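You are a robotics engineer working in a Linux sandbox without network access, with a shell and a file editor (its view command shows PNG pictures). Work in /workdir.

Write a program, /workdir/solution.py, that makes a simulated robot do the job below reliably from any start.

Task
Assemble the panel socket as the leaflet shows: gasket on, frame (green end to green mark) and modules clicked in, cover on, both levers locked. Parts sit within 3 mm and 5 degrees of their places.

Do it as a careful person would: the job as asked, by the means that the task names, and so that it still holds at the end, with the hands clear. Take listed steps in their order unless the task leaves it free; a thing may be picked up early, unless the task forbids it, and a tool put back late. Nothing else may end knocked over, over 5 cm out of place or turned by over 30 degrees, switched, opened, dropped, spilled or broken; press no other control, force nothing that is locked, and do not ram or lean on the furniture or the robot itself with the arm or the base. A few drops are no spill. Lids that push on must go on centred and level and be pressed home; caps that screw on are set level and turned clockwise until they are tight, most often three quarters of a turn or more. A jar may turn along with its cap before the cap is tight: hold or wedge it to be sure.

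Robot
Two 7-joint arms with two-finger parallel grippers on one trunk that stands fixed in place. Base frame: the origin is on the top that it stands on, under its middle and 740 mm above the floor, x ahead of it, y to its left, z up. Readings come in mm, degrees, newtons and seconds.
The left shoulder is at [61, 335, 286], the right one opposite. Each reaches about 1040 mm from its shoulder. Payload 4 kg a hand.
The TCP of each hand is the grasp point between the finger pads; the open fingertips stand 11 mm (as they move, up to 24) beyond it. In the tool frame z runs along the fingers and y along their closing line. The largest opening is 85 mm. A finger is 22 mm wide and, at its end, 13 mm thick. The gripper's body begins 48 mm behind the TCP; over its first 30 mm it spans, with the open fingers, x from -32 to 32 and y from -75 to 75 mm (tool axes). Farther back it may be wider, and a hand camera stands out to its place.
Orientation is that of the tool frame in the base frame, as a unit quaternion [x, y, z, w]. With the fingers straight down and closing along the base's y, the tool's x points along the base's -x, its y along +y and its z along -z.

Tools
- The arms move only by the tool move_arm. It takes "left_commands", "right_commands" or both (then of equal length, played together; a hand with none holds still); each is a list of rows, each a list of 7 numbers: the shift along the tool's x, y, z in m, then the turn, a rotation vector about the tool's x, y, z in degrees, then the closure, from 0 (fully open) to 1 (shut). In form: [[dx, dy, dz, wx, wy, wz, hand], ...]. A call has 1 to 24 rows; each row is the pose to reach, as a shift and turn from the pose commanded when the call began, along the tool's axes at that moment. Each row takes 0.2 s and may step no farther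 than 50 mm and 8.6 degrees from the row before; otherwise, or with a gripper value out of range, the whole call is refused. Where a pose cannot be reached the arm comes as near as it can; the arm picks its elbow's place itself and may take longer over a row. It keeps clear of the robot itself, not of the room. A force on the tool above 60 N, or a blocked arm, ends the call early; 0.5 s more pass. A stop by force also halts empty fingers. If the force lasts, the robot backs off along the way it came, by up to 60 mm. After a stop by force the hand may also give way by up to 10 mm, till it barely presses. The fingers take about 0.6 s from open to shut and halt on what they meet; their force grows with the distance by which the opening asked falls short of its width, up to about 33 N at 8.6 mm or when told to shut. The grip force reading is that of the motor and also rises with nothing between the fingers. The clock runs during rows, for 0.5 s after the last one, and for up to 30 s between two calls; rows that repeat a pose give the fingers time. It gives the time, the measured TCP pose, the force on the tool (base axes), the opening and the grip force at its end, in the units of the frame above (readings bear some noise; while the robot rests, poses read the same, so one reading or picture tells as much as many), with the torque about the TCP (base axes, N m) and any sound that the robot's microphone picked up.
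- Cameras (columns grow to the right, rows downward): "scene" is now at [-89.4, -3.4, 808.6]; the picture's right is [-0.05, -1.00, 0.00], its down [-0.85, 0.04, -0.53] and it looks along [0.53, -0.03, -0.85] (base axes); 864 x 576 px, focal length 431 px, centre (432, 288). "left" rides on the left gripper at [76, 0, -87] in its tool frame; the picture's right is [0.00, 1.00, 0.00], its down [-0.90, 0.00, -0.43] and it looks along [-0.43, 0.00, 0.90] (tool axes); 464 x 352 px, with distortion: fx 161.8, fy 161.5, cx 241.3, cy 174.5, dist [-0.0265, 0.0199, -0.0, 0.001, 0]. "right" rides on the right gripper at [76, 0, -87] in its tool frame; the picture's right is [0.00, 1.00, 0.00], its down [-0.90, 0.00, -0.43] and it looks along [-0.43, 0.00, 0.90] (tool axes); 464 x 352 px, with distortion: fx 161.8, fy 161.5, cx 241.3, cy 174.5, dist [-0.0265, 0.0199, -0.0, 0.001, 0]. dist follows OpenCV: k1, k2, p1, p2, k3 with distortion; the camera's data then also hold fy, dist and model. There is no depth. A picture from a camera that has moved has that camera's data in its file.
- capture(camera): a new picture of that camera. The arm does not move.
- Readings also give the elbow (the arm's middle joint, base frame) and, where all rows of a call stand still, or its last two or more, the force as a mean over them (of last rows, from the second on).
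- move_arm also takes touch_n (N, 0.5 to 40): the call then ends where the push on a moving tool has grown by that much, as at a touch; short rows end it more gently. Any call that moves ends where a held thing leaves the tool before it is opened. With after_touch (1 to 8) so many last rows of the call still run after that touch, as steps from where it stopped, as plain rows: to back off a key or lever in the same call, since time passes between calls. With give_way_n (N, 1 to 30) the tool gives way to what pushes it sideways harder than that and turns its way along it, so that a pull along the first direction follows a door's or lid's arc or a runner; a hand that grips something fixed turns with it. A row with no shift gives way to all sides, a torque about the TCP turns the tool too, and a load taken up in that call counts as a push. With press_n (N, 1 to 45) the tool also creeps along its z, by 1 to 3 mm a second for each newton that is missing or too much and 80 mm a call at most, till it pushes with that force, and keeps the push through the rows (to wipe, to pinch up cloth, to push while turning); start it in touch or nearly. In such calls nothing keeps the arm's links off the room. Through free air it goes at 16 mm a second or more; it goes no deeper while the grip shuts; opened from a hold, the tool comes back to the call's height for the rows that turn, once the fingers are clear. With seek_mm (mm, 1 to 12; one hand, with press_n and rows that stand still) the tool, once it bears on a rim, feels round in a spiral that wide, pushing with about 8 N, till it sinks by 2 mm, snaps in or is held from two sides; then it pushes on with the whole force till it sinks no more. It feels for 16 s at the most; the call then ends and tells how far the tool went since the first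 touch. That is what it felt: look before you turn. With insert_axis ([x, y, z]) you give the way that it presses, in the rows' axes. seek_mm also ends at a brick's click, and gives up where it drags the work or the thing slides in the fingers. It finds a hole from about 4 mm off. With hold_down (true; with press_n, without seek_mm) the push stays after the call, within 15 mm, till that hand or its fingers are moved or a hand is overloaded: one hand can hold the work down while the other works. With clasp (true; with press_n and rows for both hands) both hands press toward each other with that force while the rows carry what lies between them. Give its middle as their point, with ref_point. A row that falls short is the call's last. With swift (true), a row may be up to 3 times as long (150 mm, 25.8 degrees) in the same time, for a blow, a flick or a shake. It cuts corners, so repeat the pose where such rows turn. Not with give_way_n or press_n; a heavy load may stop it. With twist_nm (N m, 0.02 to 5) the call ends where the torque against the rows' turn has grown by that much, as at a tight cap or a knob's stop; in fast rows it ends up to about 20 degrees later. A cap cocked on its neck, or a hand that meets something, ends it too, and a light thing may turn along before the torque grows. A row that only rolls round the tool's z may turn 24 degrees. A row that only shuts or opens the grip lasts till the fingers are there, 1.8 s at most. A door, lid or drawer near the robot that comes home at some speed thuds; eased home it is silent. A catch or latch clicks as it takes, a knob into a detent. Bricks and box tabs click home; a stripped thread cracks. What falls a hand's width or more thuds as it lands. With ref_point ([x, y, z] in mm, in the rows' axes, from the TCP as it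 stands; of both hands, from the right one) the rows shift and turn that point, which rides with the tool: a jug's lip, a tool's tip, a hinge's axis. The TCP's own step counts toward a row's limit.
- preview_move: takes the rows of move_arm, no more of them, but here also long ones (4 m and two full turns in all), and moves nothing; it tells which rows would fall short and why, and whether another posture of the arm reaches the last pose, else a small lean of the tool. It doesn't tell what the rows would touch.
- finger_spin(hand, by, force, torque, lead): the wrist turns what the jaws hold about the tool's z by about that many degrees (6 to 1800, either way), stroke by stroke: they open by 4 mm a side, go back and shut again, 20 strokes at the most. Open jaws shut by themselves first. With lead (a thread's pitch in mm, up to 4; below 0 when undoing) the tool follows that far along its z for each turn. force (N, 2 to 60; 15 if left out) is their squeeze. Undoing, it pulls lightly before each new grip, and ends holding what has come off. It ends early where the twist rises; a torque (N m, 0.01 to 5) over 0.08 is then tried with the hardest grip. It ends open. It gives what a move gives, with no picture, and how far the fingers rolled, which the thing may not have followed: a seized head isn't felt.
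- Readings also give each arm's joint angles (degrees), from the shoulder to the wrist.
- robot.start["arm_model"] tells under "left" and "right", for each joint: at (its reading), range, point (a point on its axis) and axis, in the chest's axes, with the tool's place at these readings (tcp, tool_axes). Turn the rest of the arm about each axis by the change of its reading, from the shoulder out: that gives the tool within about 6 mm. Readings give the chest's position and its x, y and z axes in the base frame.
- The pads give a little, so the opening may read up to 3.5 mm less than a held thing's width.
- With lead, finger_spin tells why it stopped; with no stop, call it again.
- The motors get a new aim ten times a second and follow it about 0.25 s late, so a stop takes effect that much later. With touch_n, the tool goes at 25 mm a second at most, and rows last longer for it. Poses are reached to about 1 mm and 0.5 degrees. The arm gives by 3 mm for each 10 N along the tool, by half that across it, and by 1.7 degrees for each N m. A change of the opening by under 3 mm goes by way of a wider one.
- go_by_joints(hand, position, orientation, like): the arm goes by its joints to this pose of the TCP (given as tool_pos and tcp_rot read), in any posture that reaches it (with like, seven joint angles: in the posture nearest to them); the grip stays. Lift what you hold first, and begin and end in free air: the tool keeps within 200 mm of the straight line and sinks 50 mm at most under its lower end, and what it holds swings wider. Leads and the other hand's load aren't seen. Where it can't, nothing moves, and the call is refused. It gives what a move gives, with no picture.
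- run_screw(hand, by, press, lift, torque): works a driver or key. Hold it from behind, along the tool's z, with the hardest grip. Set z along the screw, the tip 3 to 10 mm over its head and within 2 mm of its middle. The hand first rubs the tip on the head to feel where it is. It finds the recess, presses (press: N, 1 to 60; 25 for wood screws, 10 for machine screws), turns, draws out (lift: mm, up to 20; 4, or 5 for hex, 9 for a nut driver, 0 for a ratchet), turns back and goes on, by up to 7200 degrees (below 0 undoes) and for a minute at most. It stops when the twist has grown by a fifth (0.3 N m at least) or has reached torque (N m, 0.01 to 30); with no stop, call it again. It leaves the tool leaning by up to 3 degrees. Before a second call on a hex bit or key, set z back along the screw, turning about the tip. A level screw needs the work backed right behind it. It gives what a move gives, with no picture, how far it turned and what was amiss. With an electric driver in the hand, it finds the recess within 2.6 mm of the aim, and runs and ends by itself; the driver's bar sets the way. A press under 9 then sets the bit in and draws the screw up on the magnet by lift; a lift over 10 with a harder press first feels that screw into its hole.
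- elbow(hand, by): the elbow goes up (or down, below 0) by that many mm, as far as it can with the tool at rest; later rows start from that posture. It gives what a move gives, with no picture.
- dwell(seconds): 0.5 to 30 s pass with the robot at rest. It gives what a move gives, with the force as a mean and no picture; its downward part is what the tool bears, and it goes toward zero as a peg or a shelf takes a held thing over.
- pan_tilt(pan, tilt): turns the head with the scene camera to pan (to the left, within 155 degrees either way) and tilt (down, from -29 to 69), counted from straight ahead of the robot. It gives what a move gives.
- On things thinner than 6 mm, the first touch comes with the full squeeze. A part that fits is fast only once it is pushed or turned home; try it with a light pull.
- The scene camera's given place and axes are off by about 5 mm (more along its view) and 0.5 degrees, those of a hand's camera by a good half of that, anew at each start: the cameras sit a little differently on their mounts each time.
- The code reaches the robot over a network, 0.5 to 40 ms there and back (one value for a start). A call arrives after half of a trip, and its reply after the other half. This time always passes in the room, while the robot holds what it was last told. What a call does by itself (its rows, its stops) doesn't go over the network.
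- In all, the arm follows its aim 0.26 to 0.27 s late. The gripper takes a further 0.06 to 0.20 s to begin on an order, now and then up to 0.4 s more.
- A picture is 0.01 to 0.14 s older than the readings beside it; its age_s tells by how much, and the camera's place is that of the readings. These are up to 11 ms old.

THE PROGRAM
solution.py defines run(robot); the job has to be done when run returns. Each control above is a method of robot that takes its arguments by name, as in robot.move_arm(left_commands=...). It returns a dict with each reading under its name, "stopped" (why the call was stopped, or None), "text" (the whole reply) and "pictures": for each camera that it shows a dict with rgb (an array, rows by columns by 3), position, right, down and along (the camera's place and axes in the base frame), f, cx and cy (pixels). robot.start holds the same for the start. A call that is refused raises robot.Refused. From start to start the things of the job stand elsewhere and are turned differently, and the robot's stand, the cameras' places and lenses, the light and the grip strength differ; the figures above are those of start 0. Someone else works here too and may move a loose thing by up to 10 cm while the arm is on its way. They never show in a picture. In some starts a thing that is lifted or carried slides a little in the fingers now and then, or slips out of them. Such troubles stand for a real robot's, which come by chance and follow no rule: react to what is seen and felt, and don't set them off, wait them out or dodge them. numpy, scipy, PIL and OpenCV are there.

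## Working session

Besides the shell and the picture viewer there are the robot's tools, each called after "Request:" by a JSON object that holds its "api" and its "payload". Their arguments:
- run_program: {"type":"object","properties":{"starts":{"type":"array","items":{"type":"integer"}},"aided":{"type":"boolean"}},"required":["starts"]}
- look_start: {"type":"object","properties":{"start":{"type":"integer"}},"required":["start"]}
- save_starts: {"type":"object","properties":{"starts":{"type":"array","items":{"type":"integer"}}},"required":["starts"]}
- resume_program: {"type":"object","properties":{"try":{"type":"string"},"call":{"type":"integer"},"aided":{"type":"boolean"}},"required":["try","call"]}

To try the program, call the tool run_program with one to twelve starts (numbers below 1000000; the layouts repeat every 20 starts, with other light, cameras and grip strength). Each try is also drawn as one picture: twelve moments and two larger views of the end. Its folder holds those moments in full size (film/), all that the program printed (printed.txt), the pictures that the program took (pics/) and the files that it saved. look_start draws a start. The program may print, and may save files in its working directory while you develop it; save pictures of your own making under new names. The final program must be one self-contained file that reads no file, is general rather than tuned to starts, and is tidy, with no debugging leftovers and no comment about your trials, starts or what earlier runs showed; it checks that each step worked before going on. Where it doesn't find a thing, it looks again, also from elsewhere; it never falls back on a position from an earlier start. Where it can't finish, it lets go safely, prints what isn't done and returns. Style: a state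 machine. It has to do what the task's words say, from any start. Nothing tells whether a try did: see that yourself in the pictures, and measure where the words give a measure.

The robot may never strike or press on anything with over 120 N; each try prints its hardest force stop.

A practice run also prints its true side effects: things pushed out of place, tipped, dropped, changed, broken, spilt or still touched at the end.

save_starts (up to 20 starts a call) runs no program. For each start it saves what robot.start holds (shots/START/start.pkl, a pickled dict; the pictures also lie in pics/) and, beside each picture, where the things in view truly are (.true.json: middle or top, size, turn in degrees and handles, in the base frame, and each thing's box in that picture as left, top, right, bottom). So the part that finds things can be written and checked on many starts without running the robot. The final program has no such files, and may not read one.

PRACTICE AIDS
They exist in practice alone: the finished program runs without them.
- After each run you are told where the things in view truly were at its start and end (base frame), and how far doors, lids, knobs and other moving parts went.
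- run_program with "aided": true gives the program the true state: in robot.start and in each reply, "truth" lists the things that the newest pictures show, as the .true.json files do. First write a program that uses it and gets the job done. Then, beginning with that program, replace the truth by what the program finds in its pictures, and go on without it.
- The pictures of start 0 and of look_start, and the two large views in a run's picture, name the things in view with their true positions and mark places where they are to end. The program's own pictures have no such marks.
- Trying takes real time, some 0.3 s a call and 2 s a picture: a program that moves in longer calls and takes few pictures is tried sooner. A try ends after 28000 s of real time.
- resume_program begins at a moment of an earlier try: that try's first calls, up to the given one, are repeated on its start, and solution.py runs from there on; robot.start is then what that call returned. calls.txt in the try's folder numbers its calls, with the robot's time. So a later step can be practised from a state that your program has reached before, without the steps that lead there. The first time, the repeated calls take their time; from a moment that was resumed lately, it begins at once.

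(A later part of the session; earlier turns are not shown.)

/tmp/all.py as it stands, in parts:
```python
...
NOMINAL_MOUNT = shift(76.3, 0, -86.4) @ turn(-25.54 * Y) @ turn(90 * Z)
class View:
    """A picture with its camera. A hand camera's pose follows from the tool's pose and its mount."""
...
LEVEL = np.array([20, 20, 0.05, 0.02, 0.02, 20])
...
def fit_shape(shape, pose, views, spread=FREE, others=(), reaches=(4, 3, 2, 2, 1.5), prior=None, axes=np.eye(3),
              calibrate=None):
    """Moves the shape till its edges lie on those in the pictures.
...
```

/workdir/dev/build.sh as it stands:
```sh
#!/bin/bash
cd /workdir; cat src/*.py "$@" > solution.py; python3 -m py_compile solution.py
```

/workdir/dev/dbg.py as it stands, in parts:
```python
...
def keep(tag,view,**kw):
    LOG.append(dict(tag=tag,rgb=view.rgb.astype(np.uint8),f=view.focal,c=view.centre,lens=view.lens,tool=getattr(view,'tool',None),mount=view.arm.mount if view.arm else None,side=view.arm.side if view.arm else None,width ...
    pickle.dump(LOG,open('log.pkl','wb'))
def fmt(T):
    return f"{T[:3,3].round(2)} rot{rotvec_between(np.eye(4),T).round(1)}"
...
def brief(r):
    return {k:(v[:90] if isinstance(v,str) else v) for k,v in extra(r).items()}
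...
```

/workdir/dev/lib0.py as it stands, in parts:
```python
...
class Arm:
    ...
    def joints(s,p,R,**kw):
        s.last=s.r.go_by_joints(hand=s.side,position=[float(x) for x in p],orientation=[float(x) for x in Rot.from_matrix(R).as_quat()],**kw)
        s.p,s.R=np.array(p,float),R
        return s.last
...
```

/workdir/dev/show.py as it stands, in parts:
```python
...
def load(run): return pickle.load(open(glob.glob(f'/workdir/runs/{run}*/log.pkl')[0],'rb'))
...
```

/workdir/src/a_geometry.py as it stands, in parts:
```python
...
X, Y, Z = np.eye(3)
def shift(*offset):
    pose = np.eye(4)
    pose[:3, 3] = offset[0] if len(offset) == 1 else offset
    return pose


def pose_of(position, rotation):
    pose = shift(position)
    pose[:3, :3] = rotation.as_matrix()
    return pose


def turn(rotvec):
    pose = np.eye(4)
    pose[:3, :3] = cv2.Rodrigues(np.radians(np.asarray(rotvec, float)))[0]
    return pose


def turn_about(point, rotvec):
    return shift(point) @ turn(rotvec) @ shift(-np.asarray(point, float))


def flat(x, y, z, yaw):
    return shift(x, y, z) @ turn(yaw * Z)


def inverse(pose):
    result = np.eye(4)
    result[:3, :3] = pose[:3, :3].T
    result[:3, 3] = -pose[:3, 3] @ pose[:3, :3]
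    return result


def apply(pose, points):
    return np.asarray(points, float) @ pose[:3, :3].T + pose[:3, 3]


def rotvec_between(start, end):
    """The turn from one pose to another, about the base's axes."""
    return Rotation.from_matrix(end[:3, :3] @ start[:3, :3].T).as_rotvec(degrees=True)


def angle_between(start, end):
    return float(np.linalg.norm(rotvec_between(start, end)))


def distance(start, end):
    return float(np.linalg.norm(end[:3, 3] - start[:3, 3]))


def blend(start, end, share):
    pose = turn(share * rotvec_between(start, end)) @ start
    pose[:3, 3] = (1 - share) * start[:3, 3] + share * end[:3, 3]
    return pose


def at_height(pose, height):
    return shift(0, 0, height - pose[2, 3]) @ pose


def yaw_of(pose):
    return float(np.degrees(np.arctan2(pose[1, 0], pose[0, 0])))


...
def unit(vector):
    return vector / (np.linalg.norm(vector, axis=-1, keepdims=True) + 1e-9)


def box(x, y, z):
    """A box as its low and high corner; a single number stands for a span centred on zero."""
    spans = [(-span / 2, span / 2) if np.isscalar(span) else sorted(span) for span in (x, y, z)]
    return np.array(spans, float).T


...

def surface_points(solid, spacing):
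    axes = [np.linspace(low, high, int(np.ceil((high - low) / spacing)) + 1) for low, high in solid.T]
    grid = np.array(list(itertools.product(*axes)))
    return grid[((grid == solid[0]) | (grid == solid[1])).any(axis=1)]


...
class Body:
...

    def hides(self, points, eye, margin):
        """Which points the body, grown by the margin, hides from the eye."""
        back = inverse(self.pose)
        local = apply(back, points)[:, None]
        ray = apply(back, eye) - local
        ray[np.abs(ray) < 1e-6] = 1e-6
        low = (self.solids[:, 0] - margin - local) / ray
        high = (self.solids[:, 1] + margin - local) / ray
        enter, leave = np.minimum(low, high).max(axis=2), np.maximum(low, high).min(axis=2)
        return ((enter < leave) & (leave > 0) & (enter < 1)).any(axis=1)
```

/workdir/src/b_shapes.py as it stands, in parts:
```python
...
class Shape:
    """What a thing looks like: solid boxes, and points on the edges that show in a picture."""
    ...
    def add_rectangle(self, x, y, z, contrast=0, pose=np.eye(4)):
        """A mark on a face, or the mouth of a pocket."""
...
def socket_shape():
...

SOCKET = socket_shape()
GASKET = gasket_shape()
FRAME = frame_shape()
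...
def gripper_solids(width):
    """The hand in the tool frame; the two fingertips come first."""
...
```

View /workdir/dev/v.png

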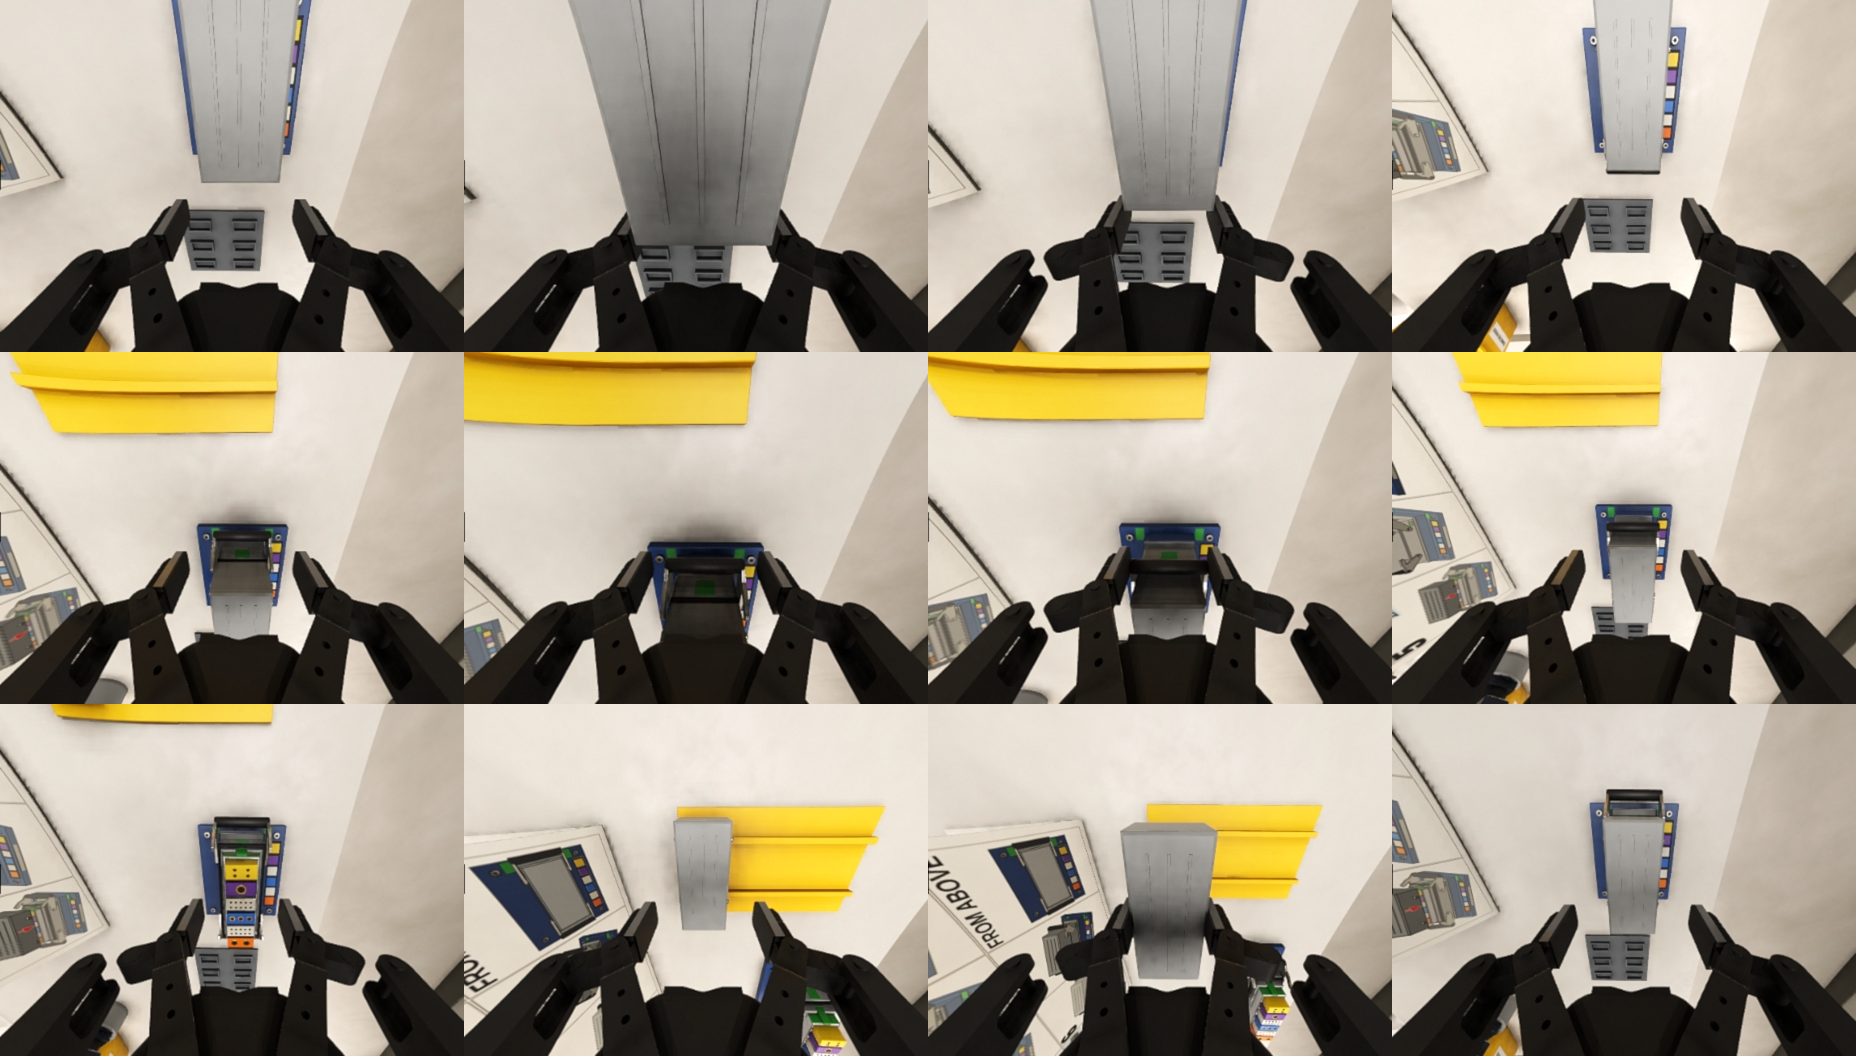

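View /workdir/dev/ov0.png

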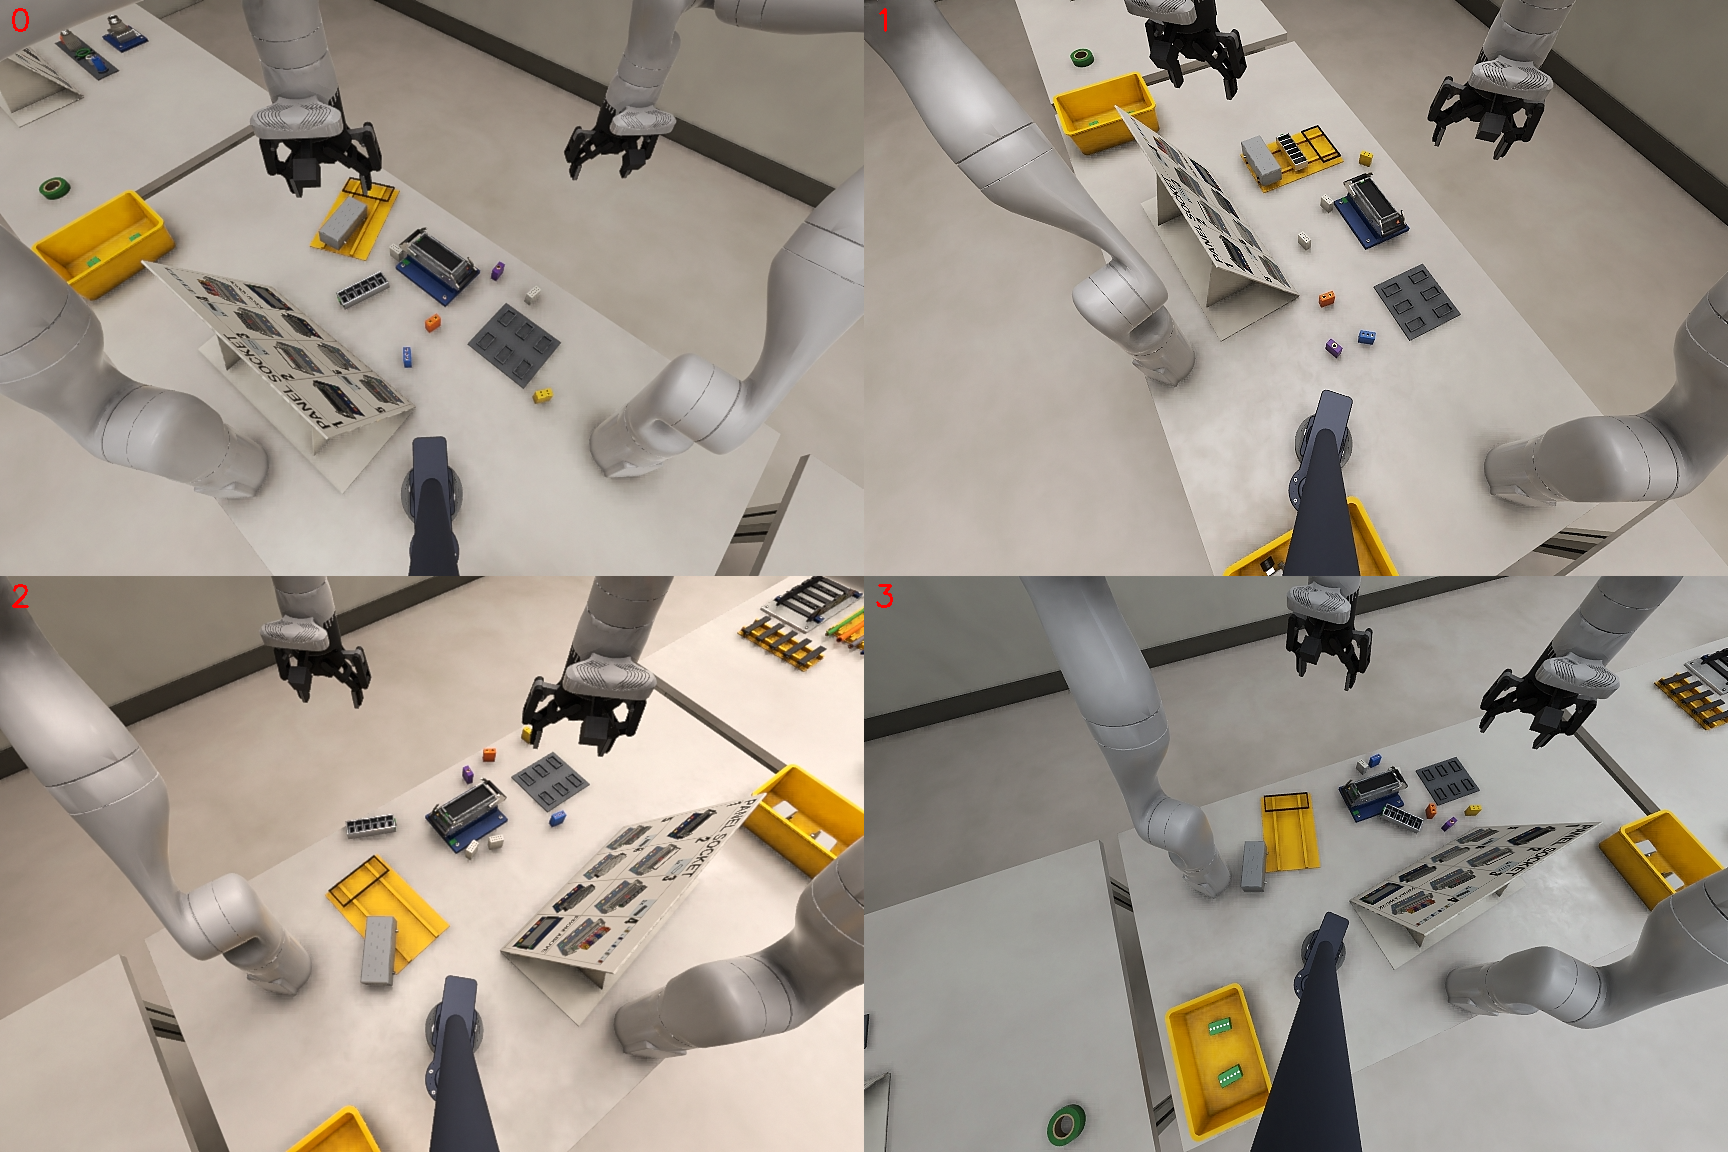

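View /workdir/dev/ov2.png

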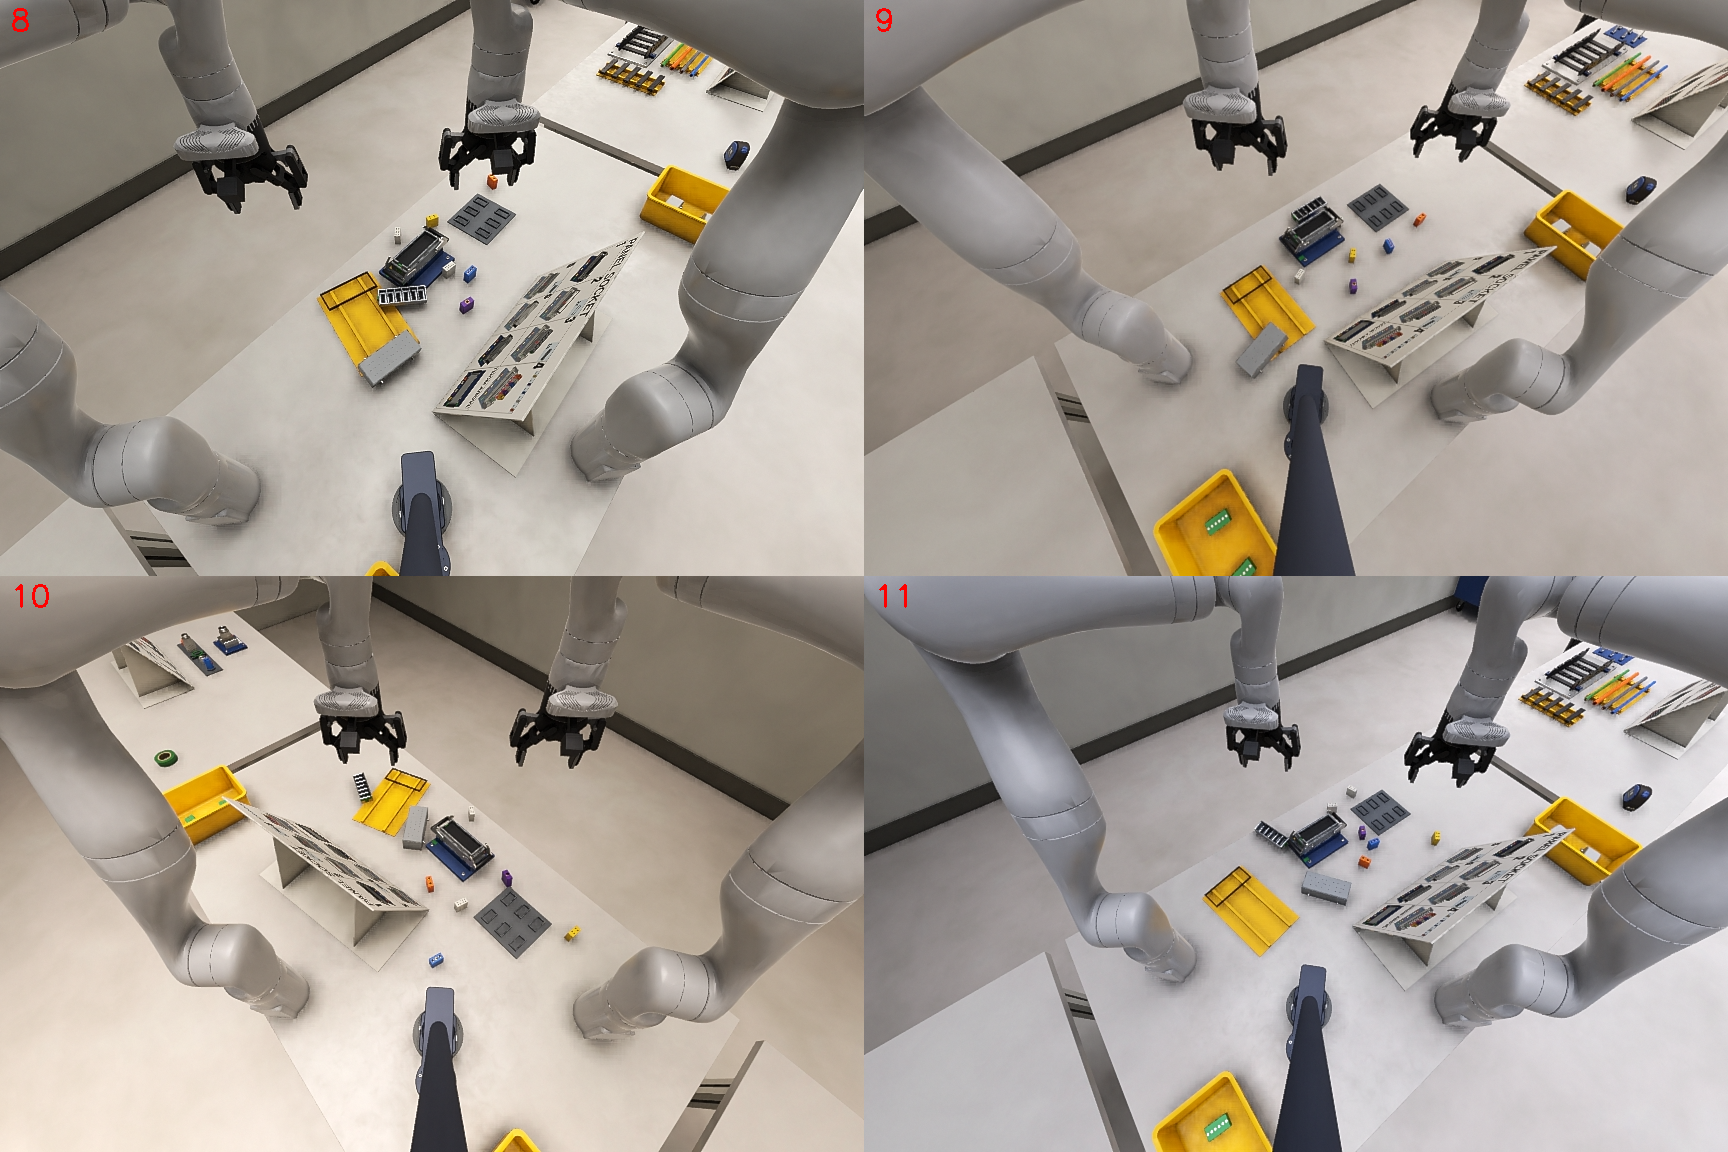

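```bash
cd /workdir; cat > dev/truth.py <<'E'
import json,pickle,numpy as np
def things(s):
    seen={}
    for c in ['scene','left','right']:
        for t in json.load(open(f'/workdir/shots/{s%20}/pics/000_{c}.true.json'))['things']:
            seen.setdefault((t['name'],tuple(t['centre'])),t)
    return list(seen.values())
def socket(s):
    T={t['name']:t for t in things(s)}
    l,r=T.get('left locking lever'),T.get('right locking lever')
    if l and r:
        a,b=np.array(l['pivot']),np.array(r['pivot']); c=(a+b)/2; d=b-a
        return c[0],c[1],round(np.degrees(np.arctan2(d[1],d[0]))/45)*45
    t=l or r; ax=np.array(t['axis']); d=np.cross(ax,[0,0,1]); c=np.array(t['pivot'])-40*d
    if l: d=-d
    return c[0],c[1],round(np.degrees(np.arctan2(d[1],d[0]))/45)*45
if __name__=='__main__':
    for s in range(20):
        x,y,a=socket(s); R=np.array([[np.cos(np.radians(a)),-np.sin(np.radians(a))],[np.sin(np.radians(a)),np.cos(np.radians(a))]])
        out=[]
        for t in things(s):
            if 'lever' in t['name']: continue
            n=t['name'].split(); n=n[0][:3] if n[-1]=='module' else n[-1][:4]
            p=(np.array(t['centre'][:2])-[x,y])@R
            out.append(f"{n}({p[0]:.0f},{p[1]:.0f}"+(f",y{t['yaw']-a:.0f}" if n in('leaf','boar','stan') else '')+(f",t{t['tilt']}" if t['tilt'] else '')+")")
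        print(s,(round(x),round(y),a),' '.join(out))
E
python3 dev/truth.py
```

```text
0 (460, -36, 45) gask(290,-62) cove(243,59,t9) fram(84,151) ora(-87,112) whi(-199,-80) blu(-100,201) whi(96,33) pur(-107,-79) yel(-340,88) leaf(30,363,y3) stan(-235,30,y0)
1 (530, 36, 45) gask(254,-1) cove(253,169) fram(255,84) ora(-151,204) whi(71,81) blu(-262,174) whi(1,178) pur(-252,245) yel(153,-78) leaf(87,363,y6) stan(-235,30,y0) boar(253,84,y0)
2 (460, 36, 135) gask(283,-2) cove(330,155,t9) fram(190,-107) ora(-158,-112) whi(-9,93) blu(-162,127) whi(45,78) pur(-76,-93) yel(-281,-106) leaf(-84,349,y8) boar(271,82,y8) stan(-235,30,y0)
3 (460, 36, 135) gask(234,-65) cove(380,89,t5) fram(-42,99,t8) ora(-128,109) whi(-101,-49,t90) blu(-61,-103) whi(-15,-96) pur(-153,163) yel(-238,150) leaf(-36,320,y9) stan(-235,30,y0) boar(257,17,y-16)
4 (389, 36, 135) gask(237,10) cove(315,136,t6) fram(199,-117) ora(-11,-74) whi(-62,82) blu(-44,140) whi(-253,-101) pur(-116,70) yel(-311,129) leaf(-126,295,y-7) stan(-235,30,y0) boar(232,96,y4)
5 (530, -36, 135) gask(257,-35) cove(320,64,t9) fram(69,164) ora(-127,36) whi(-130,-13) blu(-124,118) whi(-229,166) pur(-83,-109) yel(-150,221) leaf(-59,355,y-2) boar(258,49,y-1) stan(-235,30,y0)
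6 (460, 36, 135) gask(204,-15) cove(154,155,t9) fram(13,140) ora(-361,24) whi(-164,-76) blu(47,-84) whi(-330,128) pur(-37,-108) yel(-94,89) leaf(-77,346,y0) stan(-235,30,y0) boar(211,69,y-6)
7 (530, -36, 135) gask(211,-59) cove(66,103,t19) fram(245,4) ora(-382,43) whi(-8,-78) blu(-165,25) whi(-45,117) pur(10,221) yel(-180,151) leaf(-1,364,y-2) boar(231,23,y-14) stan(-196,33,y-6)
8 (530, -36, 135) gask(162,-72) cove(231,122,t17) fram(100,39,t16) ora(-359,-23) whi(-32,74) blu(-54,121) whi(-37,-95) pur(22,167) yel(-132,-59) leaf(45,347,y1) boar(189,8,y-18) stan(-235,30,y0)
9 (460, 36, 135) gask(230,14) cove(302,188,t8) fram(-57,-84) ora(-288,146) whi(-93,1) blu(-150,156) whi(107,81) pur(13,190) yel(-49,117) stan(-235,30,y0) leaf(-36,363,y-4) boar(230,99,y0)
10 (460, -36, 45) gask(301,-55) cove(133,45) fram(361,66,t4) ora(-28,134) whi(-122,115) blu(-185,252) whi(66,-110) pur(-147,-25,t14) yel(-349,-31) leaf(111,313,y11) stan(-231,44,y0) boar(268,24,y22)
11 (460, 36, 135) gask(288,-23) cove(80,141) fram(97,-91,t14) ora(-60,143) whi(-113,-64) blu(-122,113) whi(-209,-79) pur(-124,64) yel(-285,208) leaf(-117,364,y-2) boar(274,61,y10) stan(-235,30,y0)
12 (530, 36, 45) gask(190,-78) cove(292,137,t6) fram(200,6) ora(-235,149) whi(63,154) blu(-279,-89) whi(-298,125) pur(-129,33) yel(24,83) leaf(52,351,y5) stan(-235,30,y0) boar(199,6,y-6)
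13 (530, -36, 135) gask(269,-67) cove(41,88,t19) fram(338,49,t19) ora(-110,119) whi(143,8) blu(-74,-105) whi(-362,62) pur(-119,43) yel(-291,161) leaf(-46,318,y8) boar(281,17,y-8)
14 (530, -36, 135) gask(240,-21) cove(279,119,t12) fram(58,80,t28) ora(60,184) whi(-85,134) blu(-135,151) whi(-67,79) pur(-103,-0) yel(-121,54) leaf(98,343,y-5) boar(234,64,y4) stan(-235,30,y0)
15 (530, -36, 135) gask(279,-1) cove(204,156,t11) fram(346,140,t6) ora(-303,-85) whi(91,86) blu(-163,42,t90) whi(-129,98) pur(-119,-15) yel(-82,122) leaf(46,361,y-3) stan(-254,61,y-19) boar(267,83,y8)
16 (530, -36, 135) gask(225,-13) cove(37,72,t16) fram(285,66,t11) ora(-74,194) whi(-98,70) blu(-349,23) whi(85,-107) pur(-25,193) yel(-177,-69) leaf(-37,356,y0) stan(-235,30,y0) boar(228,71,y-2)
17 (530, -36, 135) gask(284,-39) cove(104,106) fram(334,40,t12) ora(-258,238) whi(-85,-95) blu(-347,61) whi(-8,-88) pur(-184,179) yel(-14,145) boar(281,46,y2) leaf(74,362,y-1) stan(-235,30,y0)
18 (460, 36, 135) gask(254,3) cove(85,144) fram(260,147,t15) ora(-8,147) whi(-375,-40) blu(-47,186) whi(-80,78) pur(-121,40) yel(-107,-25) leaf(-30,359,y-3) stan(-235,30,y0) boar(245,88,y6)
19 (460, 176, 45) gask(216,-19) cove(291,138) fram(262,53) ora(-84,136) whi(-349,22) blu(-100,10) whi(-76,189) pur(-153,-65) yel(105,-42) leaf(120,364,y-13) stan(-235,30,y0) boar(261,54,y-31) bloc(567,412) bin(571,460)
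```

```bash
cd /workdir; python3 - <<'E'
import pickle,numpy as np
np.set_printoptions(suppress=True,precision=3)
for s in (0,1):
  d=pickle.load(open(f'shots/{s}/start.pkl','rb'))
  for side in ('left','right'):
    m=d['arm_model'][side]
    print(side,{k:(np.array(v).round(2).tolist()) for k,v in m.items() if s==0 or k in('at','range')})
print([k for k in d])
for s in range(20):
  d=pickle.load(open(f'shots/{s}/start.pkl','rb'))
  print(s,d['left_tool_pos'],d['right_tool_pos'],[round(a) for a in d['left_joint angles']],[round(a) for a in d['right_joint angles']],np.round(d['arm_model']['left']['point'][1]))
E
```

```text
Traceback (most recent call last):
  File "<stdin>", line 7, in <module>
numpy._core._exceptions._UFuncOutputCastingError: Cannot cast ufunc 'multiply' output from dtype('float64') to dtype('bool') with casting rule 'same_kind'
```

```bash
cd /workdir; python3 - <<'E'
import pickle,numpy as np
np.set_printoptions(suppress=True,precision=3)
d=pickle.load(open(f'shots/0/start.pkl','rb'))
print(d['arm_model'])
print([k for k in d])
for s in range(20):
  d=pickle.load(open(f'shots/{s}/start.pkl','rb'))
  print(s,np.round(d['left_tool_pos']),np.round(d['right_tool_pos']),[round(a) for a in d['left_joint angles']],[round(a) for a in d['right_joint angles']],np.round(d['arm_model']['left']['point'][1]))
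E
```

```text
{'left': {'at': [14.78, 8.05, -23.96, 86.2, 3.27, 86.43, 141.27], 'range': [[-175.0, 175.0], [-126.0, 126.0], [-175.0, 175.0], [2.0, 145.0], [-175.0, 175.0], [-117.0, 117.0], [-175.0, 175.0]], 'point': [[60.0, 330.0, -128.3], [61.4, 335.2, 0.0], [91.5, 333.8, 208.3], [116.0, 321.3, 417.0], [274.3, 186.2, 404.4], [356.7, 119.9, 397.8], [356.6, 119.8, 230.4]], 'axis': [[0.0, 0.0, -1.0], [0.2552, 0.9669, 0.0], [0.1355, -0.0358, 0.9901], [0.6219, 0.781, -0.0569], [0.7786, -0.6245, -0.0622], [0.6257, 0.7801, 0.0001], [0.0001, 0.0, -1.0]], 'slides': [False, False, False, False, False, False, False], 'tcp': [356.6, 119.8, 88.3], 'tool_axes': [[-1.0, 0.0, -0.0001], [0.0, 1.0, 0.0], [0.0001, 0.0, -1.0]]}, 'right': {'at': [-41.57, 37.74, -69.38, 90.99, 36.04, 76.73, 147.57], 'range': [[-175.0, 175.0], [-126.0, 126.0], [-175.0, 175.0], [2.0, 145.0], [-175.0, 175.0], [-117.0, 117.0], [-175.0, 175.0]], 'point': [[60.0, -330.0, -128.3], [56.4, -334.0, 0.0], [148.5, -424.2, 166.4], [242.8, -504.9, 336.4], [412.0, -391.2, 292.3], [498.9, -335.7, 268.0], [498.8, -335.5, 100.6]], 'axis': [[0.0, 0.0, 1.0], [0.6636, 0.7481, 0.0], [-0.4579, 0.4061, -0.7908], [-0.32, 0.7546, 0.5728], [-0.8214, -0.5223, 0.2292], [-0.5366, 0.8439, 0.0003], [-0.0001, -0.0004, 1.0]], 'slides': [False, False, False, False, False, False, False], 'tcp': [498.8, -335.4, -41.5], 'tool_axes': [[-1.0, -0.0003, -0.0001], [-0.0003, 1.0, 0.0004], [0.0001, 0.0004, -1.0]]}}
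['stopped', 'text', 't', 'left_tool_pos', 'left_tcp_rot', 'left_force', 'left_wrist_torque', 'left_width', 'left_finger_force', 'left_joint angles', 'left_elbow', 'right_tool_pos', 'right_tcp_rot', 'right_force', 'right_wrist_torque', 'right_width', 'right_finger_force', 'right_joint angles', 'right_elbow', 'chest position', 'chest axes', 'head pan, tilt', 'pictures', 'arm_model']
0 [357. 120. 374.] [ 499. -335.  244.] [15, 8, -24, 86, 3, 86, 141] [-42, 38, -69, 91, 36, 77, 148] [ 61. 335.   0.]
1 [420. 345. 360.] [452. -85. 334.] [117, -36, 77, 91, 36, 97, 142] [20, 22, -19, 75, 7, 84, 142] [ 65. 328.   0.]
2 [460. 290. 312.] [ 362. -101.  366.] [-41, 28, -72, 89, 27, 82, 147] [20, 10, -21, 85, 4, 85, 139] [ 56. 334.   0.]
3 [418. 192. 368.] [ 433. -155.  356.] [-3, 12, -31, 84, 6, 86, 153] [-5, 18, -42, 81, 12, 86, 143] [ 60. 335.   0.]
4 [420. 187. 318.] [ 491. -233.  317.] [-9, 15, -39, 91, 9, 78, 149] [-25, 30, -63, 81, 27, 85, 143] [ 59. 335.   0.]
5 [449.  98. 308.] [ 452. -301.  317.] [10, 23, -31, 81, 12, 79, 138] [-46, 34, -85, 90, 34, 88, 140] [ 61. 335.   0.]
6 [499. 216. 294.] [ 456. -296.  270.] [-21, 32, -59, 82, 27, 82, 141] [130, -37, 94, 98, 37, 80, 138] [ 58. 335.   0.]
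7 [417. 194. 373.] [ 404. -221.  307.] [-22, 17, -58, 83, 14, 88, 145] [-30, 16, -60, 97, 14, 76, 147] [ 58. 335.   0.]
8 [414. 201. 353.] [ 435. -148.  348.] [-5, 11, -31, 88, 6, 83, 154] [15, 15, -14, 82, 4, 84, 151] [ 60. 335.   0.]
9 [342. 158. 375.] [ 500. -215.  307.] [13, 3, -19, 91, 1, 86, 148] [-21, 32, -61, 80, 28, 84, 141] [ 61. 335.   0.]
10 [432. 158. 346.] [ 427. -170.  362.] [-4, 17, -39, 83, 11, 84, 145] [-11, 17, -47, 82, 13, 87, 144] [ 60. 335.   0.]
11 [432. 157. 317.] [ 417. -194.  335.] [-11, 21, -50, 87, 16, 80, 139] [-10, 13, -39, 89, 8, 80, 150] [ 59. 335.   0.]
12 [496. 360. 280.] [372. -59. 310.] [36, 27, 61, 90, -24, 78, -152] [32, 15, -11, 88, 3, 77, 136] [ 63. 334.   0.]
13 [429. 166. 315.] [ 415. -198.  371.] [-4, 17, -37, 89, 10, 78, 146] [-12, 12, -42, 84, 8, 87, 151] [ 60. 335.   0.]
14 [441. 131. 327.] [ 372. -270.  329.] [-2, 22, -44, 82, 15, 82, 138] [119, -31, 74, 103, 30, 87, 131] [ 60. 335.   0.]
15 [418. 190. 344.] [ 464. -284.  299.] [7, 11, -18, 88, 3, 82, 155] [-42, 37, -84, 90, 37, 86, 136] [ 61. 335.   0.]
16 [402. 224. 365.] [ 427. -171.  278.] [-40, 22, -81, 88, 22, 89, 139] [-10, 20, -46, 94, 15, 72, 142] [ 56. 334.   0.]
17 [426. 174. 296.] [ 426. -174.  348.] [-15, 20, -52, 92, 16, 76, 140] [1, 14, -28, 85, 6, 83, 150] [ 59. 335.   0.]
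18 [414. 200. 350.] [ 484. -248.  312.] [-13, 12, -41, 88, 8, 83, 151] [-30, 30, -66, 84, 28, 84, 143] [ 59. 335.   0.]
19 [443. 573. 293.] [376. -19. 285.] [-16, 21, 25, 84, -9, 77, -139] [42, 20, -4, 86, 1, 74, 134] [ 59. 335.   0.]
```

```bash
cd /workdir; python3 - <<'E'
p='src/a_geometry.py'; t=open(p).read()
a=t.index('def surface_points'); b=t.index('    def hides(')
t=t[:a]+'''@dataclass(eq=False)
class Body:
    """Boxes that stand at a common pose."""
    solids: np.ndarray
    pose: np.ndarray

    def extent(self, axes):
        """The middle and the half length of each box along each of the axes."""
        middle = apply(self.pose, self.solids.mean(axis=1)) @ axes.T
        return middle, (self.solids[:, 1] - self.solids[:, 0]) / 2 @ np.abs(axes @ self.pose[:3, :3]).T

    def lowest(self):
        middle, half = self.extent(Z[None])
        return float((middle - half).min())

    def gap(self, other):
        """The width of the gap between two bodies, by separating axes; below zero where they overlap."""
        mine, theirs = self.pose[:3, :3].T, other.pose[:3, :3].T
        axes = np.vstack([mine, theirs, unit(np.cross(mine[:, None], theirs).reshape(-1, 3) + 1e-4 * Z)])
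        (middle, half), (other_middle, other_half) = self.extent(axes), other.extent(axes)
        return float((np.abs(middle[:, None] - other_middle) - half[:, None] - other_half).max(axis=2).min())

'''+t[b:]
open(p,'w').write(t)

p='src/b_shapes.py'; t=open(p).read()
t=t.replace('''SOCKET = socket_shape()
''','''def leaflet_shape():
    """In the frame of its leaning face, from the middle of its lower edge."""
    return Shape([box(422, (0, 298), (-90, 0))], 8).add_rectangle(420, (0, 297), 0)


LEAFLET_LEAN = turn(63 * X)
LEAFLET = leaflet_shape()
BOARD = Shape([box(144, 230, (0, 4)), box((-42, -36), 230, (0, 14)), box((36, 42), 230, (0, 14))], 6)
STAND = Shape([box(140, 130, (0, 12))], 6)
SOCKET = socket_shape()
''')
open(p,'w').write(t)
E
cat > src/e_arm.py <<'E'


# ======================================================================== arms

FULL_OPENING = 85.0
DOWN = turn(180 * Y)
UPPER_ARM, FOREARM, WRIST_TO_TCP = 421.0, 314.0, 310.0
NEAREST_WRIST, FARTHEST_WRIST = 262.0, 700.0


def heading_of(tool):
    """The yaw of a hand that points more or less down; at zero its camera is on the robot's side."""
    r = (tool @ DOWN)[:3, :3]
    return float(np.degrees(np.arctan2(r[1, 0] - r[0, 1], r[0, 0] + r[1, 1])))


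def in_steps(start, waypoints, step=40.0):
    """The poses along straight lines through the waypoints, as close together as the rows of a move."""
    poses = []
    for end in waypoints:
        count = int(max(distance(start, end) / step, angle_between(start, end) / 8.0)) + 1
        poses += [blend(start, end, k / count) for k in range(1, count + 1)]
        start = end
    return poses


class Arm:
    """One arm: its readings, the pose it was last told to take, and its camera's mount."""

    def __init__(self, robot, side):
        self.robot, self.side = robot, side
        self.sign = 1 if side == "left" else -1
        self.mount = NOMINAL_MOUNT
        self.shoulder = np.array([60.0, self.sign * 330.0, robot.start["chest position"][2]])
        self.home = flat(*self.shoulder[:2], 380, self.sign * 65) @ flat(400, 0, 0, self.sign * 90) @ DOWN
        self.read(robot.start)
        self.aim = self.pose
        self.opening = min(self.width, FULL_OPENING)

    def read(self, reply):
        self.reply = reply
        self.pose = pose_of(reply[self.side + "_tool_pos"], Rotation.from_quat(reply[self.side + "_tcp_rot"]))
        self.width = reply[self.side + "_width"]
        self.force = np.array(reply.get(self.side + "_mean force", reply[self.side + "_force"]))
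        return reply

    def rest(self):
        return self.read(self.robot.dwell(seconds=0.5))

    def picture(self):
        self.rest()
        return View(self.robot.capture(camera=self.side)["pictures"][self.side], self)

    def commands(self, poses):
        closure = float(np.clip(1 - self.opening / FULL_OPENING, 0, 1))
        steps = [inverse(self.aim) @ pose for pose in poses]
        return {self.side + "_commands": [
            [*map(float, step[:3, 3] / 1000), *map(float, rotvec_between(np.eye(4), step)), closure] for step in steps]}

    def move(self, *waypoints, opening=None, step=40.0, hold=0, **options):
        """Goes through the waypoints in straight lines. Tells whether it got through without a stop."""
        self.opening = self.opening if opening is None else opening
        poses = in_steps(self.aim, waypoints or [self.aim], step)
        poses += poses[-1:] * hold
        for first in range(0, len(poses), 24):
            batch = poses[first:first + 24]
            reply = self.read(self.robot.move_arm(**self.commands(batch), **options))
            self.aim = pose_of(batch[-1][:3, 3], Rotation.from_matrix(batch[-1][:3, :3]))
            if reply["stopped"] or distance(self.aim, self.pose) > 15:
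                self.aim = self.pose
                return False
        return True

    def can_follow(self, poses):
        """Asks the robot whether the arm can go through these poses from where it is."""
        reply = self.robot.preview_move(**self.commands(poses[::-(len(poses) // 24 + 1)][::-1]))
        return self.side + " hand would fall short" not in reply

    def settle(self, target, tolerance=0.6, tries=6):
        """Works the tool onto the target by its readings, against the friction in the joints."""
        for attempt in range(tries):
            error = target[:3, 3] - self.pose[:3, 3]
            if np.linalg.norm(error * [1, 1, 0.5]) < tolerance and angle_between(self.pose, target) < 0.5:
                return
            gain = 0.9 if attempt == 0 else 0.6
            nudge = turn_about(self.aim[:3, 3], 0.6 * rotvec_between(self.pose, target))
            self.move(shift(gain * error) @ nudge @ self.aim, hold=1)

    def unfold(self):
        """Brings the arm into its plain posture, elbow up, at a high place out of the way."""
        self.read(self.robot.go_by_joints(
            hand=self.side, position=self.home[:3, 3].tolist(),
            orientation=Rotation.from_matrix(self.home[:3, :3]).as_quat().tolist(),
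            like=[-65.0, 10.0, 0.0, 80.0, 0.0, 90.0, 90.0]))
        self.aim = self.home

    def to_wrist(self, pose):
        return apply(pose, -WRIST_TO_TCP * Z) - self.shoulder

    def azimuth(self, pose):
        dx, dy, _ = self.to_wrist(pose)
        return float(np.degrees(np.arctan2(dy, dx)))

    def winding(self, pose):
        """The hand's heading against the arm's own, counted from the middle of the last joint's range."""
        return (heading_of(pose) - self.azimuth(pose)) % 360 - 180

    def strain(self, pose):
        """How awkward the pose is for this arm in its plain posture: 0 at ease, above 1 out of reach."""
        line = self.to_wrist(pose)
        length = np.linalg.norm(line)
        along = min((FOREARM ** 2 - UPPER_ARM ** 2 + length ** 2) / (2 * length * FOREARM), 1)
        forearm = along * unit(line) - np.sqrt(1 - min(along ** 2, 1)) * unit(Z - unit(line)[2] * unit(line))
        bend = np.degrees(np.arccos(np.clip(forearm @ pose[:3, 2], -1, 1)))
        return float(max(0, (length - FARTHEST_WRIST) / 80 + 1, (NEAREST_WRIST - np.linalg.norm(line[:2])) / 60 + 1,
                         (bend - 90) / 20, (abs(self.winding(pose)) - 100) / 55, (abs(self.azimuth(pose)) - 90) / 30))

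    def within_reach(self, pose):
        """The pose, shifted toward or away from the shoulder as far as its reach calls for."""
        line = self.to_wrist(pose)
        radius = np.linalg.norm(line[:2])
        limit = np.sqrt(max(FARTHEST_WRIST ** 2 - line[2] ** 2, NEAREST_WRIST ** 2))
        return shift(*line[:2] * (np.clip(radius, NEAREST_WRIST, limit) / radius - 1), 0) @ pose

    def sweep(self, start, end):
        """Poses from start to end, turning the hand the way that the last joint allows."""
        headings = np.array([heading_of(start), heading_of(end)])
        wanted = self.winding(end) - self.winding(start) + self.azimuth(end) - self.azimuth(start)
        headings[1] += 360 * round((wanted - headings[1] + headings[0]) / 360)
        first, last = (turn_about(pose[:3, 3], -heading * Z) @ pose for pose, heading in zip((start, end), headings))
        turning = abs(headings[1] - headings[0]) + angle_between(first, last)
        poses = []
        for share in np.linspace(0, 1, int(max(distance(start, end) / 38, turning / 7.9)) + 2):
            pose = blend(first, last, share)
            poses.append(self.within_reach(turn_about(pose[:3, 3], np.interp(share, [0, 1], headings) * Z) @ pose))
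        return poses
E
cat > dev/c1.py <<'E'

ROBOT_BODY = Body(np.array([box((-130, 110), 120, (0, 170)), box((-150, 30), 90, (0, 900)),
                            box((0, 120), (270, 390), (0, 340)), box((0, 120), (-270, -390), (0, 340))]), np.eye(4))
class Rig:
    def __init__(self, robot):
        self.robot=robot; self.arms=[Arm(robot,s) for s in ('left','right')]; self.active=None; self.bodies=[ROBOT_BODY]
    def room(self,pose,width):
        hand=Body(gripper_solids(width),pose)
        return min(hand.gap(b) for b in self.bodies)
    def route(self,arm,target):
        for height in (90,130,180,240,300):
            up,over=(shift(0,0,max(0,height-Body(gripper_solids(arm.width),p).lowest()))@p for p in (arm.aim,target))
            path=in_steps(arm.aim,[*arm.sweep(up,over),target])
            if all(self.room(p,arm.width)>8 for p in path): return path
    def use(self,arm):
        if self.active and self.active is not arm:
            a=self.active; p=self.route(a,a.home)
            if not a.move(*p): print('park failed',brief(a.reply))
        self.active=arm
    def look(self,target,height,sideways=0,headings=range(0,360,30),arms=None):
        c=[]
        for arm in arms or self.arms:
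            d=unit((np.array(target)-arm.shoulder)*[1,1,0]); ax=np.cross(Z,d)
            for lean in (0,-12,12,-24,24,-36,36):
                for h in headings:
                    pose=shift(target)@turn(lean*ax)@turn(h*Z)@shift(76-0.17*height,sideways,height-86)@DOWN
                    s=arm.strain(pose)
                    if s<1: c.append((s*s+abs(lean)/20+(arm is not self.active)*0.7+(angle_between(pose,arm.aim)/200 if arm is self.active else abs(arm.winding(pose))/200),arm,pose))
        c.sort(key=lambda x:x[0]); n=0
        for cost,arm,pose in c:
            if self.room(pose,85)<15: continue
            self.use(arm)
            p=self.route(arm,pose)
            if p and arm.can_follow(p):
                if not arm.move(*p,opening=85): print('move failed',brief(arm.reply))
                return arm.picture()
            n+=1; print('rejected',arm.side,pose[:3,3].round(),round(arm.winding(pose)),p is not None)
            if n>6: break
        print('no view of',target)
def run(robot):
    np.set_printoptions(suppress=True)
    R=Rig(robot)
    cap=robot.capture; last={}
    def capture(camera):
        r=cap(camera=camera); last['truth']=r['truth']; return r
    class P:
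        def __getattr__(s,k): return capture if k=='capture' else getattr(robot,k)
    for a in R.arms: a.robot=P()
    L,Rr=R.arms
    for a in R.arms: a.move(at_height(a.aim,380),opening=85)
    for a in sorted(R.arms,key=lambda a:-a.sign*a.pose[1,3]):
        try: a.unfold()
        except robot.Refused as e: print('refused',e); return
    robot.pan_tilt(pan=0,tilt=55); robot.dwell(seconds=.5)
    v=View(capture('scene')['pictures']['scene']); T=last['truth']; keep('scene',v,truth=T)
    g=lambda n:[t for t in T if n in t['name']]
    a,b=(np.array(g(n)[0]['pivot']) for n in ('left lock','right lock'))
    S=flat(*((a+b)/2)[:2],0,round(np.degrees(np.arctan2(*(b-a)[1::-1]))/45)*45)
    lf=g('leaflet')[0]
    R.bodies+=[Body(SOCKET.solids,S),Body(LEAFLET.solids,flat(*lf['centre'][:2],0,lf['yaw'])@shift(0,-96.5,0)@LEAFLET_LEAN)]
    yaw=yaw_of(S)
    for arm in R.arms:
        hs=sorted([yaw+k*90 for k in range(4)],key=lambda h:abs(arm.winding(S@shift(0,0,100)@turn((h-yaw)*Z)@DOWN)))
        views=[]
        for h,side,height in ((hs[1],-55,150),(hs[0],-45,150),(hs[0],45,150),(hs[2],55,150)):
            v=R.look(S[:3,3]+[0,0,50],height,side,[h],[arm])
            if v: views.append(v); keep('cal',v,truth=last['truth'])
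        f=fit_shape(SOCKET,S,views,LEVEL,calibrate=arm,reaches=(6,4,3,2,2,1.5)); print(arm.side,fmt(inverse(S)@f.pose),round(f.support,2),fmt(inverse(NOMINAL_MOUNT)@arm.mount))
    st=[(x,y) for x in (-280,0,280) for y in (-30,170)]
    st.sort(key=lambda p:apply(S,[*p,0])[1])
    for x,y in st:
        v=R.look(apply(S,[x,y,0]),290,0,[yaw+90,yaw-90])
        if v: keep('survey',v,truth=last['truth'])
    parts=[t for t in T if t['name'].split()[-1] in('module','gasket','cover','frame')]
    for t in sorted(parts,key=lambda t:-t['centre'][1]):
        for side in (-45,45):
            v=R.look(np.array([*t['centre'][:2],20]),180,side)
            if v: keep('near',v,truth=last['truth'],about=t)
E
dev/build.sh dev/dbg.py dev/c1.py
```

```text
(no output)
```

Request:
{"api": "run_program", "payload": {"starts": [0,3], "aided": true}}

```text
start 0: the program crashed; ended at 13 s after 7 calls; force stops 0; side effects: none; picture: runs/014_start0/film.png
truly, at the start (base frame, mm): gasket middle [708.0, 126.0, 17.0], turned 70.0 degrees; socket cover middle [589.0, 178.0, 31.0], turned 150.0 degrees; module frame middle [412.0, 131.0, 11.0], turned 118.0 degrees; orange power module middle [319.0, -18.0, 17.0], turned -146.0 degrees; white signal module middle [375.0, -233.0, 17.0], turned -140.0 degrees; blue air module middle [247.0, 36.0, 17.0], turned -89.0 degrees; white signal module middle [504.0, 56.0, 17.0], turned 135.0 degrees; purple data module middle [440.0, -167.0, 17.0], turned -130.0 degrees; yellow brake module middle [157.0, -214.0, 17.0], turned -170.0 degrees; left locking lever middle [408.0, -87.0, 52.0], turned to 45.0 degrees (shut 0.0, open 45.0); leaflet middle [224.0, 242.0, 133.0], turned 48.0 degrees; module stand middle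 [272.0, -180.0, 6.0], turned 45.0 degrees; right locking lever middle [511.0, 16.0, 52.0], turned to 45.0 degrees (shut 0.0, open 45.0)
truly, at the end (base frame, mm): gasket middle [708.0, 126.0, 17.0], turned 70.0 degrees; socket cover middle [589.0, 178.0, 31.0], turned 150.0 degrees; module frame middle [412.0, 131.0, 11.0], turned 118.0 degrees; orange power module middle [319.0, -18.0, 17.0], turned -146.0 degrees; white signal module middle [375.0, -233.0, 17.0], turned -140.0 degrees; blue air module middle [247.0, 36.0, 17.0], turned -89.0 degrees; white signal module middle [504.0, 56.0, 17.0], turned 135.0 degrees; purple data module middle [440.0, -167.0, 17.0], turned -130.0 degrees; yellow brake module middle [157.0, -214.0, 17.0], turned -170.0 degrees
truly, parts that move: left locking lever turns from 0 (shut) to 45 (open) degrees: 45 at the start, 45 to 45 on the way, 45 at the end; right locking lever turns from 0 (shut) to 45 (open) degrees: 45 at the start, 45 to 45 on the way, 45 at the end
Traceback (most recent call last):
  File "solution.py", line 643, in run
    a,b=(np.array(g(n)[0]['pivot']) for n in ('left lock','right lock'))
    ^^^
  File "solution.py", line 643, in <genexpr>
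    a,b=(np.array(g(n)[0]['pivot']) for n in ('left lock','right lock'))
                  ~~~~^^^
IndexError: list index out of range

start 3: the program crashed; ended at 11 s after 7 calls; force stops 0; side effects: none; picture: runs/014_start3/film.png
truly, at the start (base frame, mm): gasket middle [340.0, 247.0, 17.0], turned 119.0 degrees; socket cover middle [128.0, 241.0, 23.0], turned 22.0 degrees; module frame middle [419.0, -64.0, 18.0], turned 89.0 degrees; orange power module middle [473.0, -132.0, 17.0], turned 114.0 degrees; white signal module middle [566.0, -1.0, 7.0], turned 118.0 degrees; blue air module middle [575.0, 65.0, 17.0], turned -129.0 degrees; white signal module middle [538.0, 93.0, 17.0], turned -29.0 degrees; purple data module middle [453.0, -188.0, 17.0], turned -120.0 degrees; yellow brake module middle [522.0, -239.0, 17.0], turned -154.0 degrees; leaflet middle [259.0, -216.0, 133.0], turned 144.0 degrees; right locking lever middle [408.0, 87.0, 52.0], turned to 45.0 degrees (shut 0.0, open 45.0); left locking lever middle [511.0, -17.0, 52.0], turned to 45.0 degrees (shut 0.0, open 45.0); module stand middle [605.0, -152.0, 6.0], turned 135.0 degrees; ribbed parts board middle [266.0, 205.0, 7.0], turned 119.0 degrees
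truly, at the end (base frame, mm): gasket middle [340.0, 247.0, 17.0], turned 119.0 degrees; socket cover middle [128.0, 241.0, 23.0], turned 22.0 degrees; module frame middle [419.0, -64.0, 18.0], turned 89.0 degrees; orange power module middle [473.0, -132.0, 17.0], turned 114.0 degrees; white signal module middle [566.0, -1.0, 7.0], turned 118.0 degrees; blue air module middle [575.0, 65.0, 17.0], turned -129.0 degrees; white signal module middle [538.0, 93.0, 17.0], turned -29.0 degrees; purple data module middle [453.0, -188.0, 17.0], turned -120.0 degrees; yellow brake module middle [522.0, -239.0, 17.0], turned -154.0 degrees; connector hood middle [494.0, -719.0, 28.0], turned 140.0 degrees
truly, parts that move: right locking lever turns from 0 (shut) to 45 (open) degrees: 45 at the start, 45 to 45 on the way, 45 at the end; left locking lever turns from 0 (shut) to 45 (open) degrees: 45 at the start, 45 to 45 on the way, 45 at the end
Traceback (most recent call last):
  File "solution.py", line 643, in run
    a,b=(np.array(g(n)[0]['pivot']) for n in ('left lock','right lock'))
    ^^^
  File "solution.py", line 643, in <genexpr>
    a,b=(np.array(g(n)[0]['pivot']) for n in ('left lock','right lock'))
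                  ~~~~^^^
IndexError: list index out of range
```

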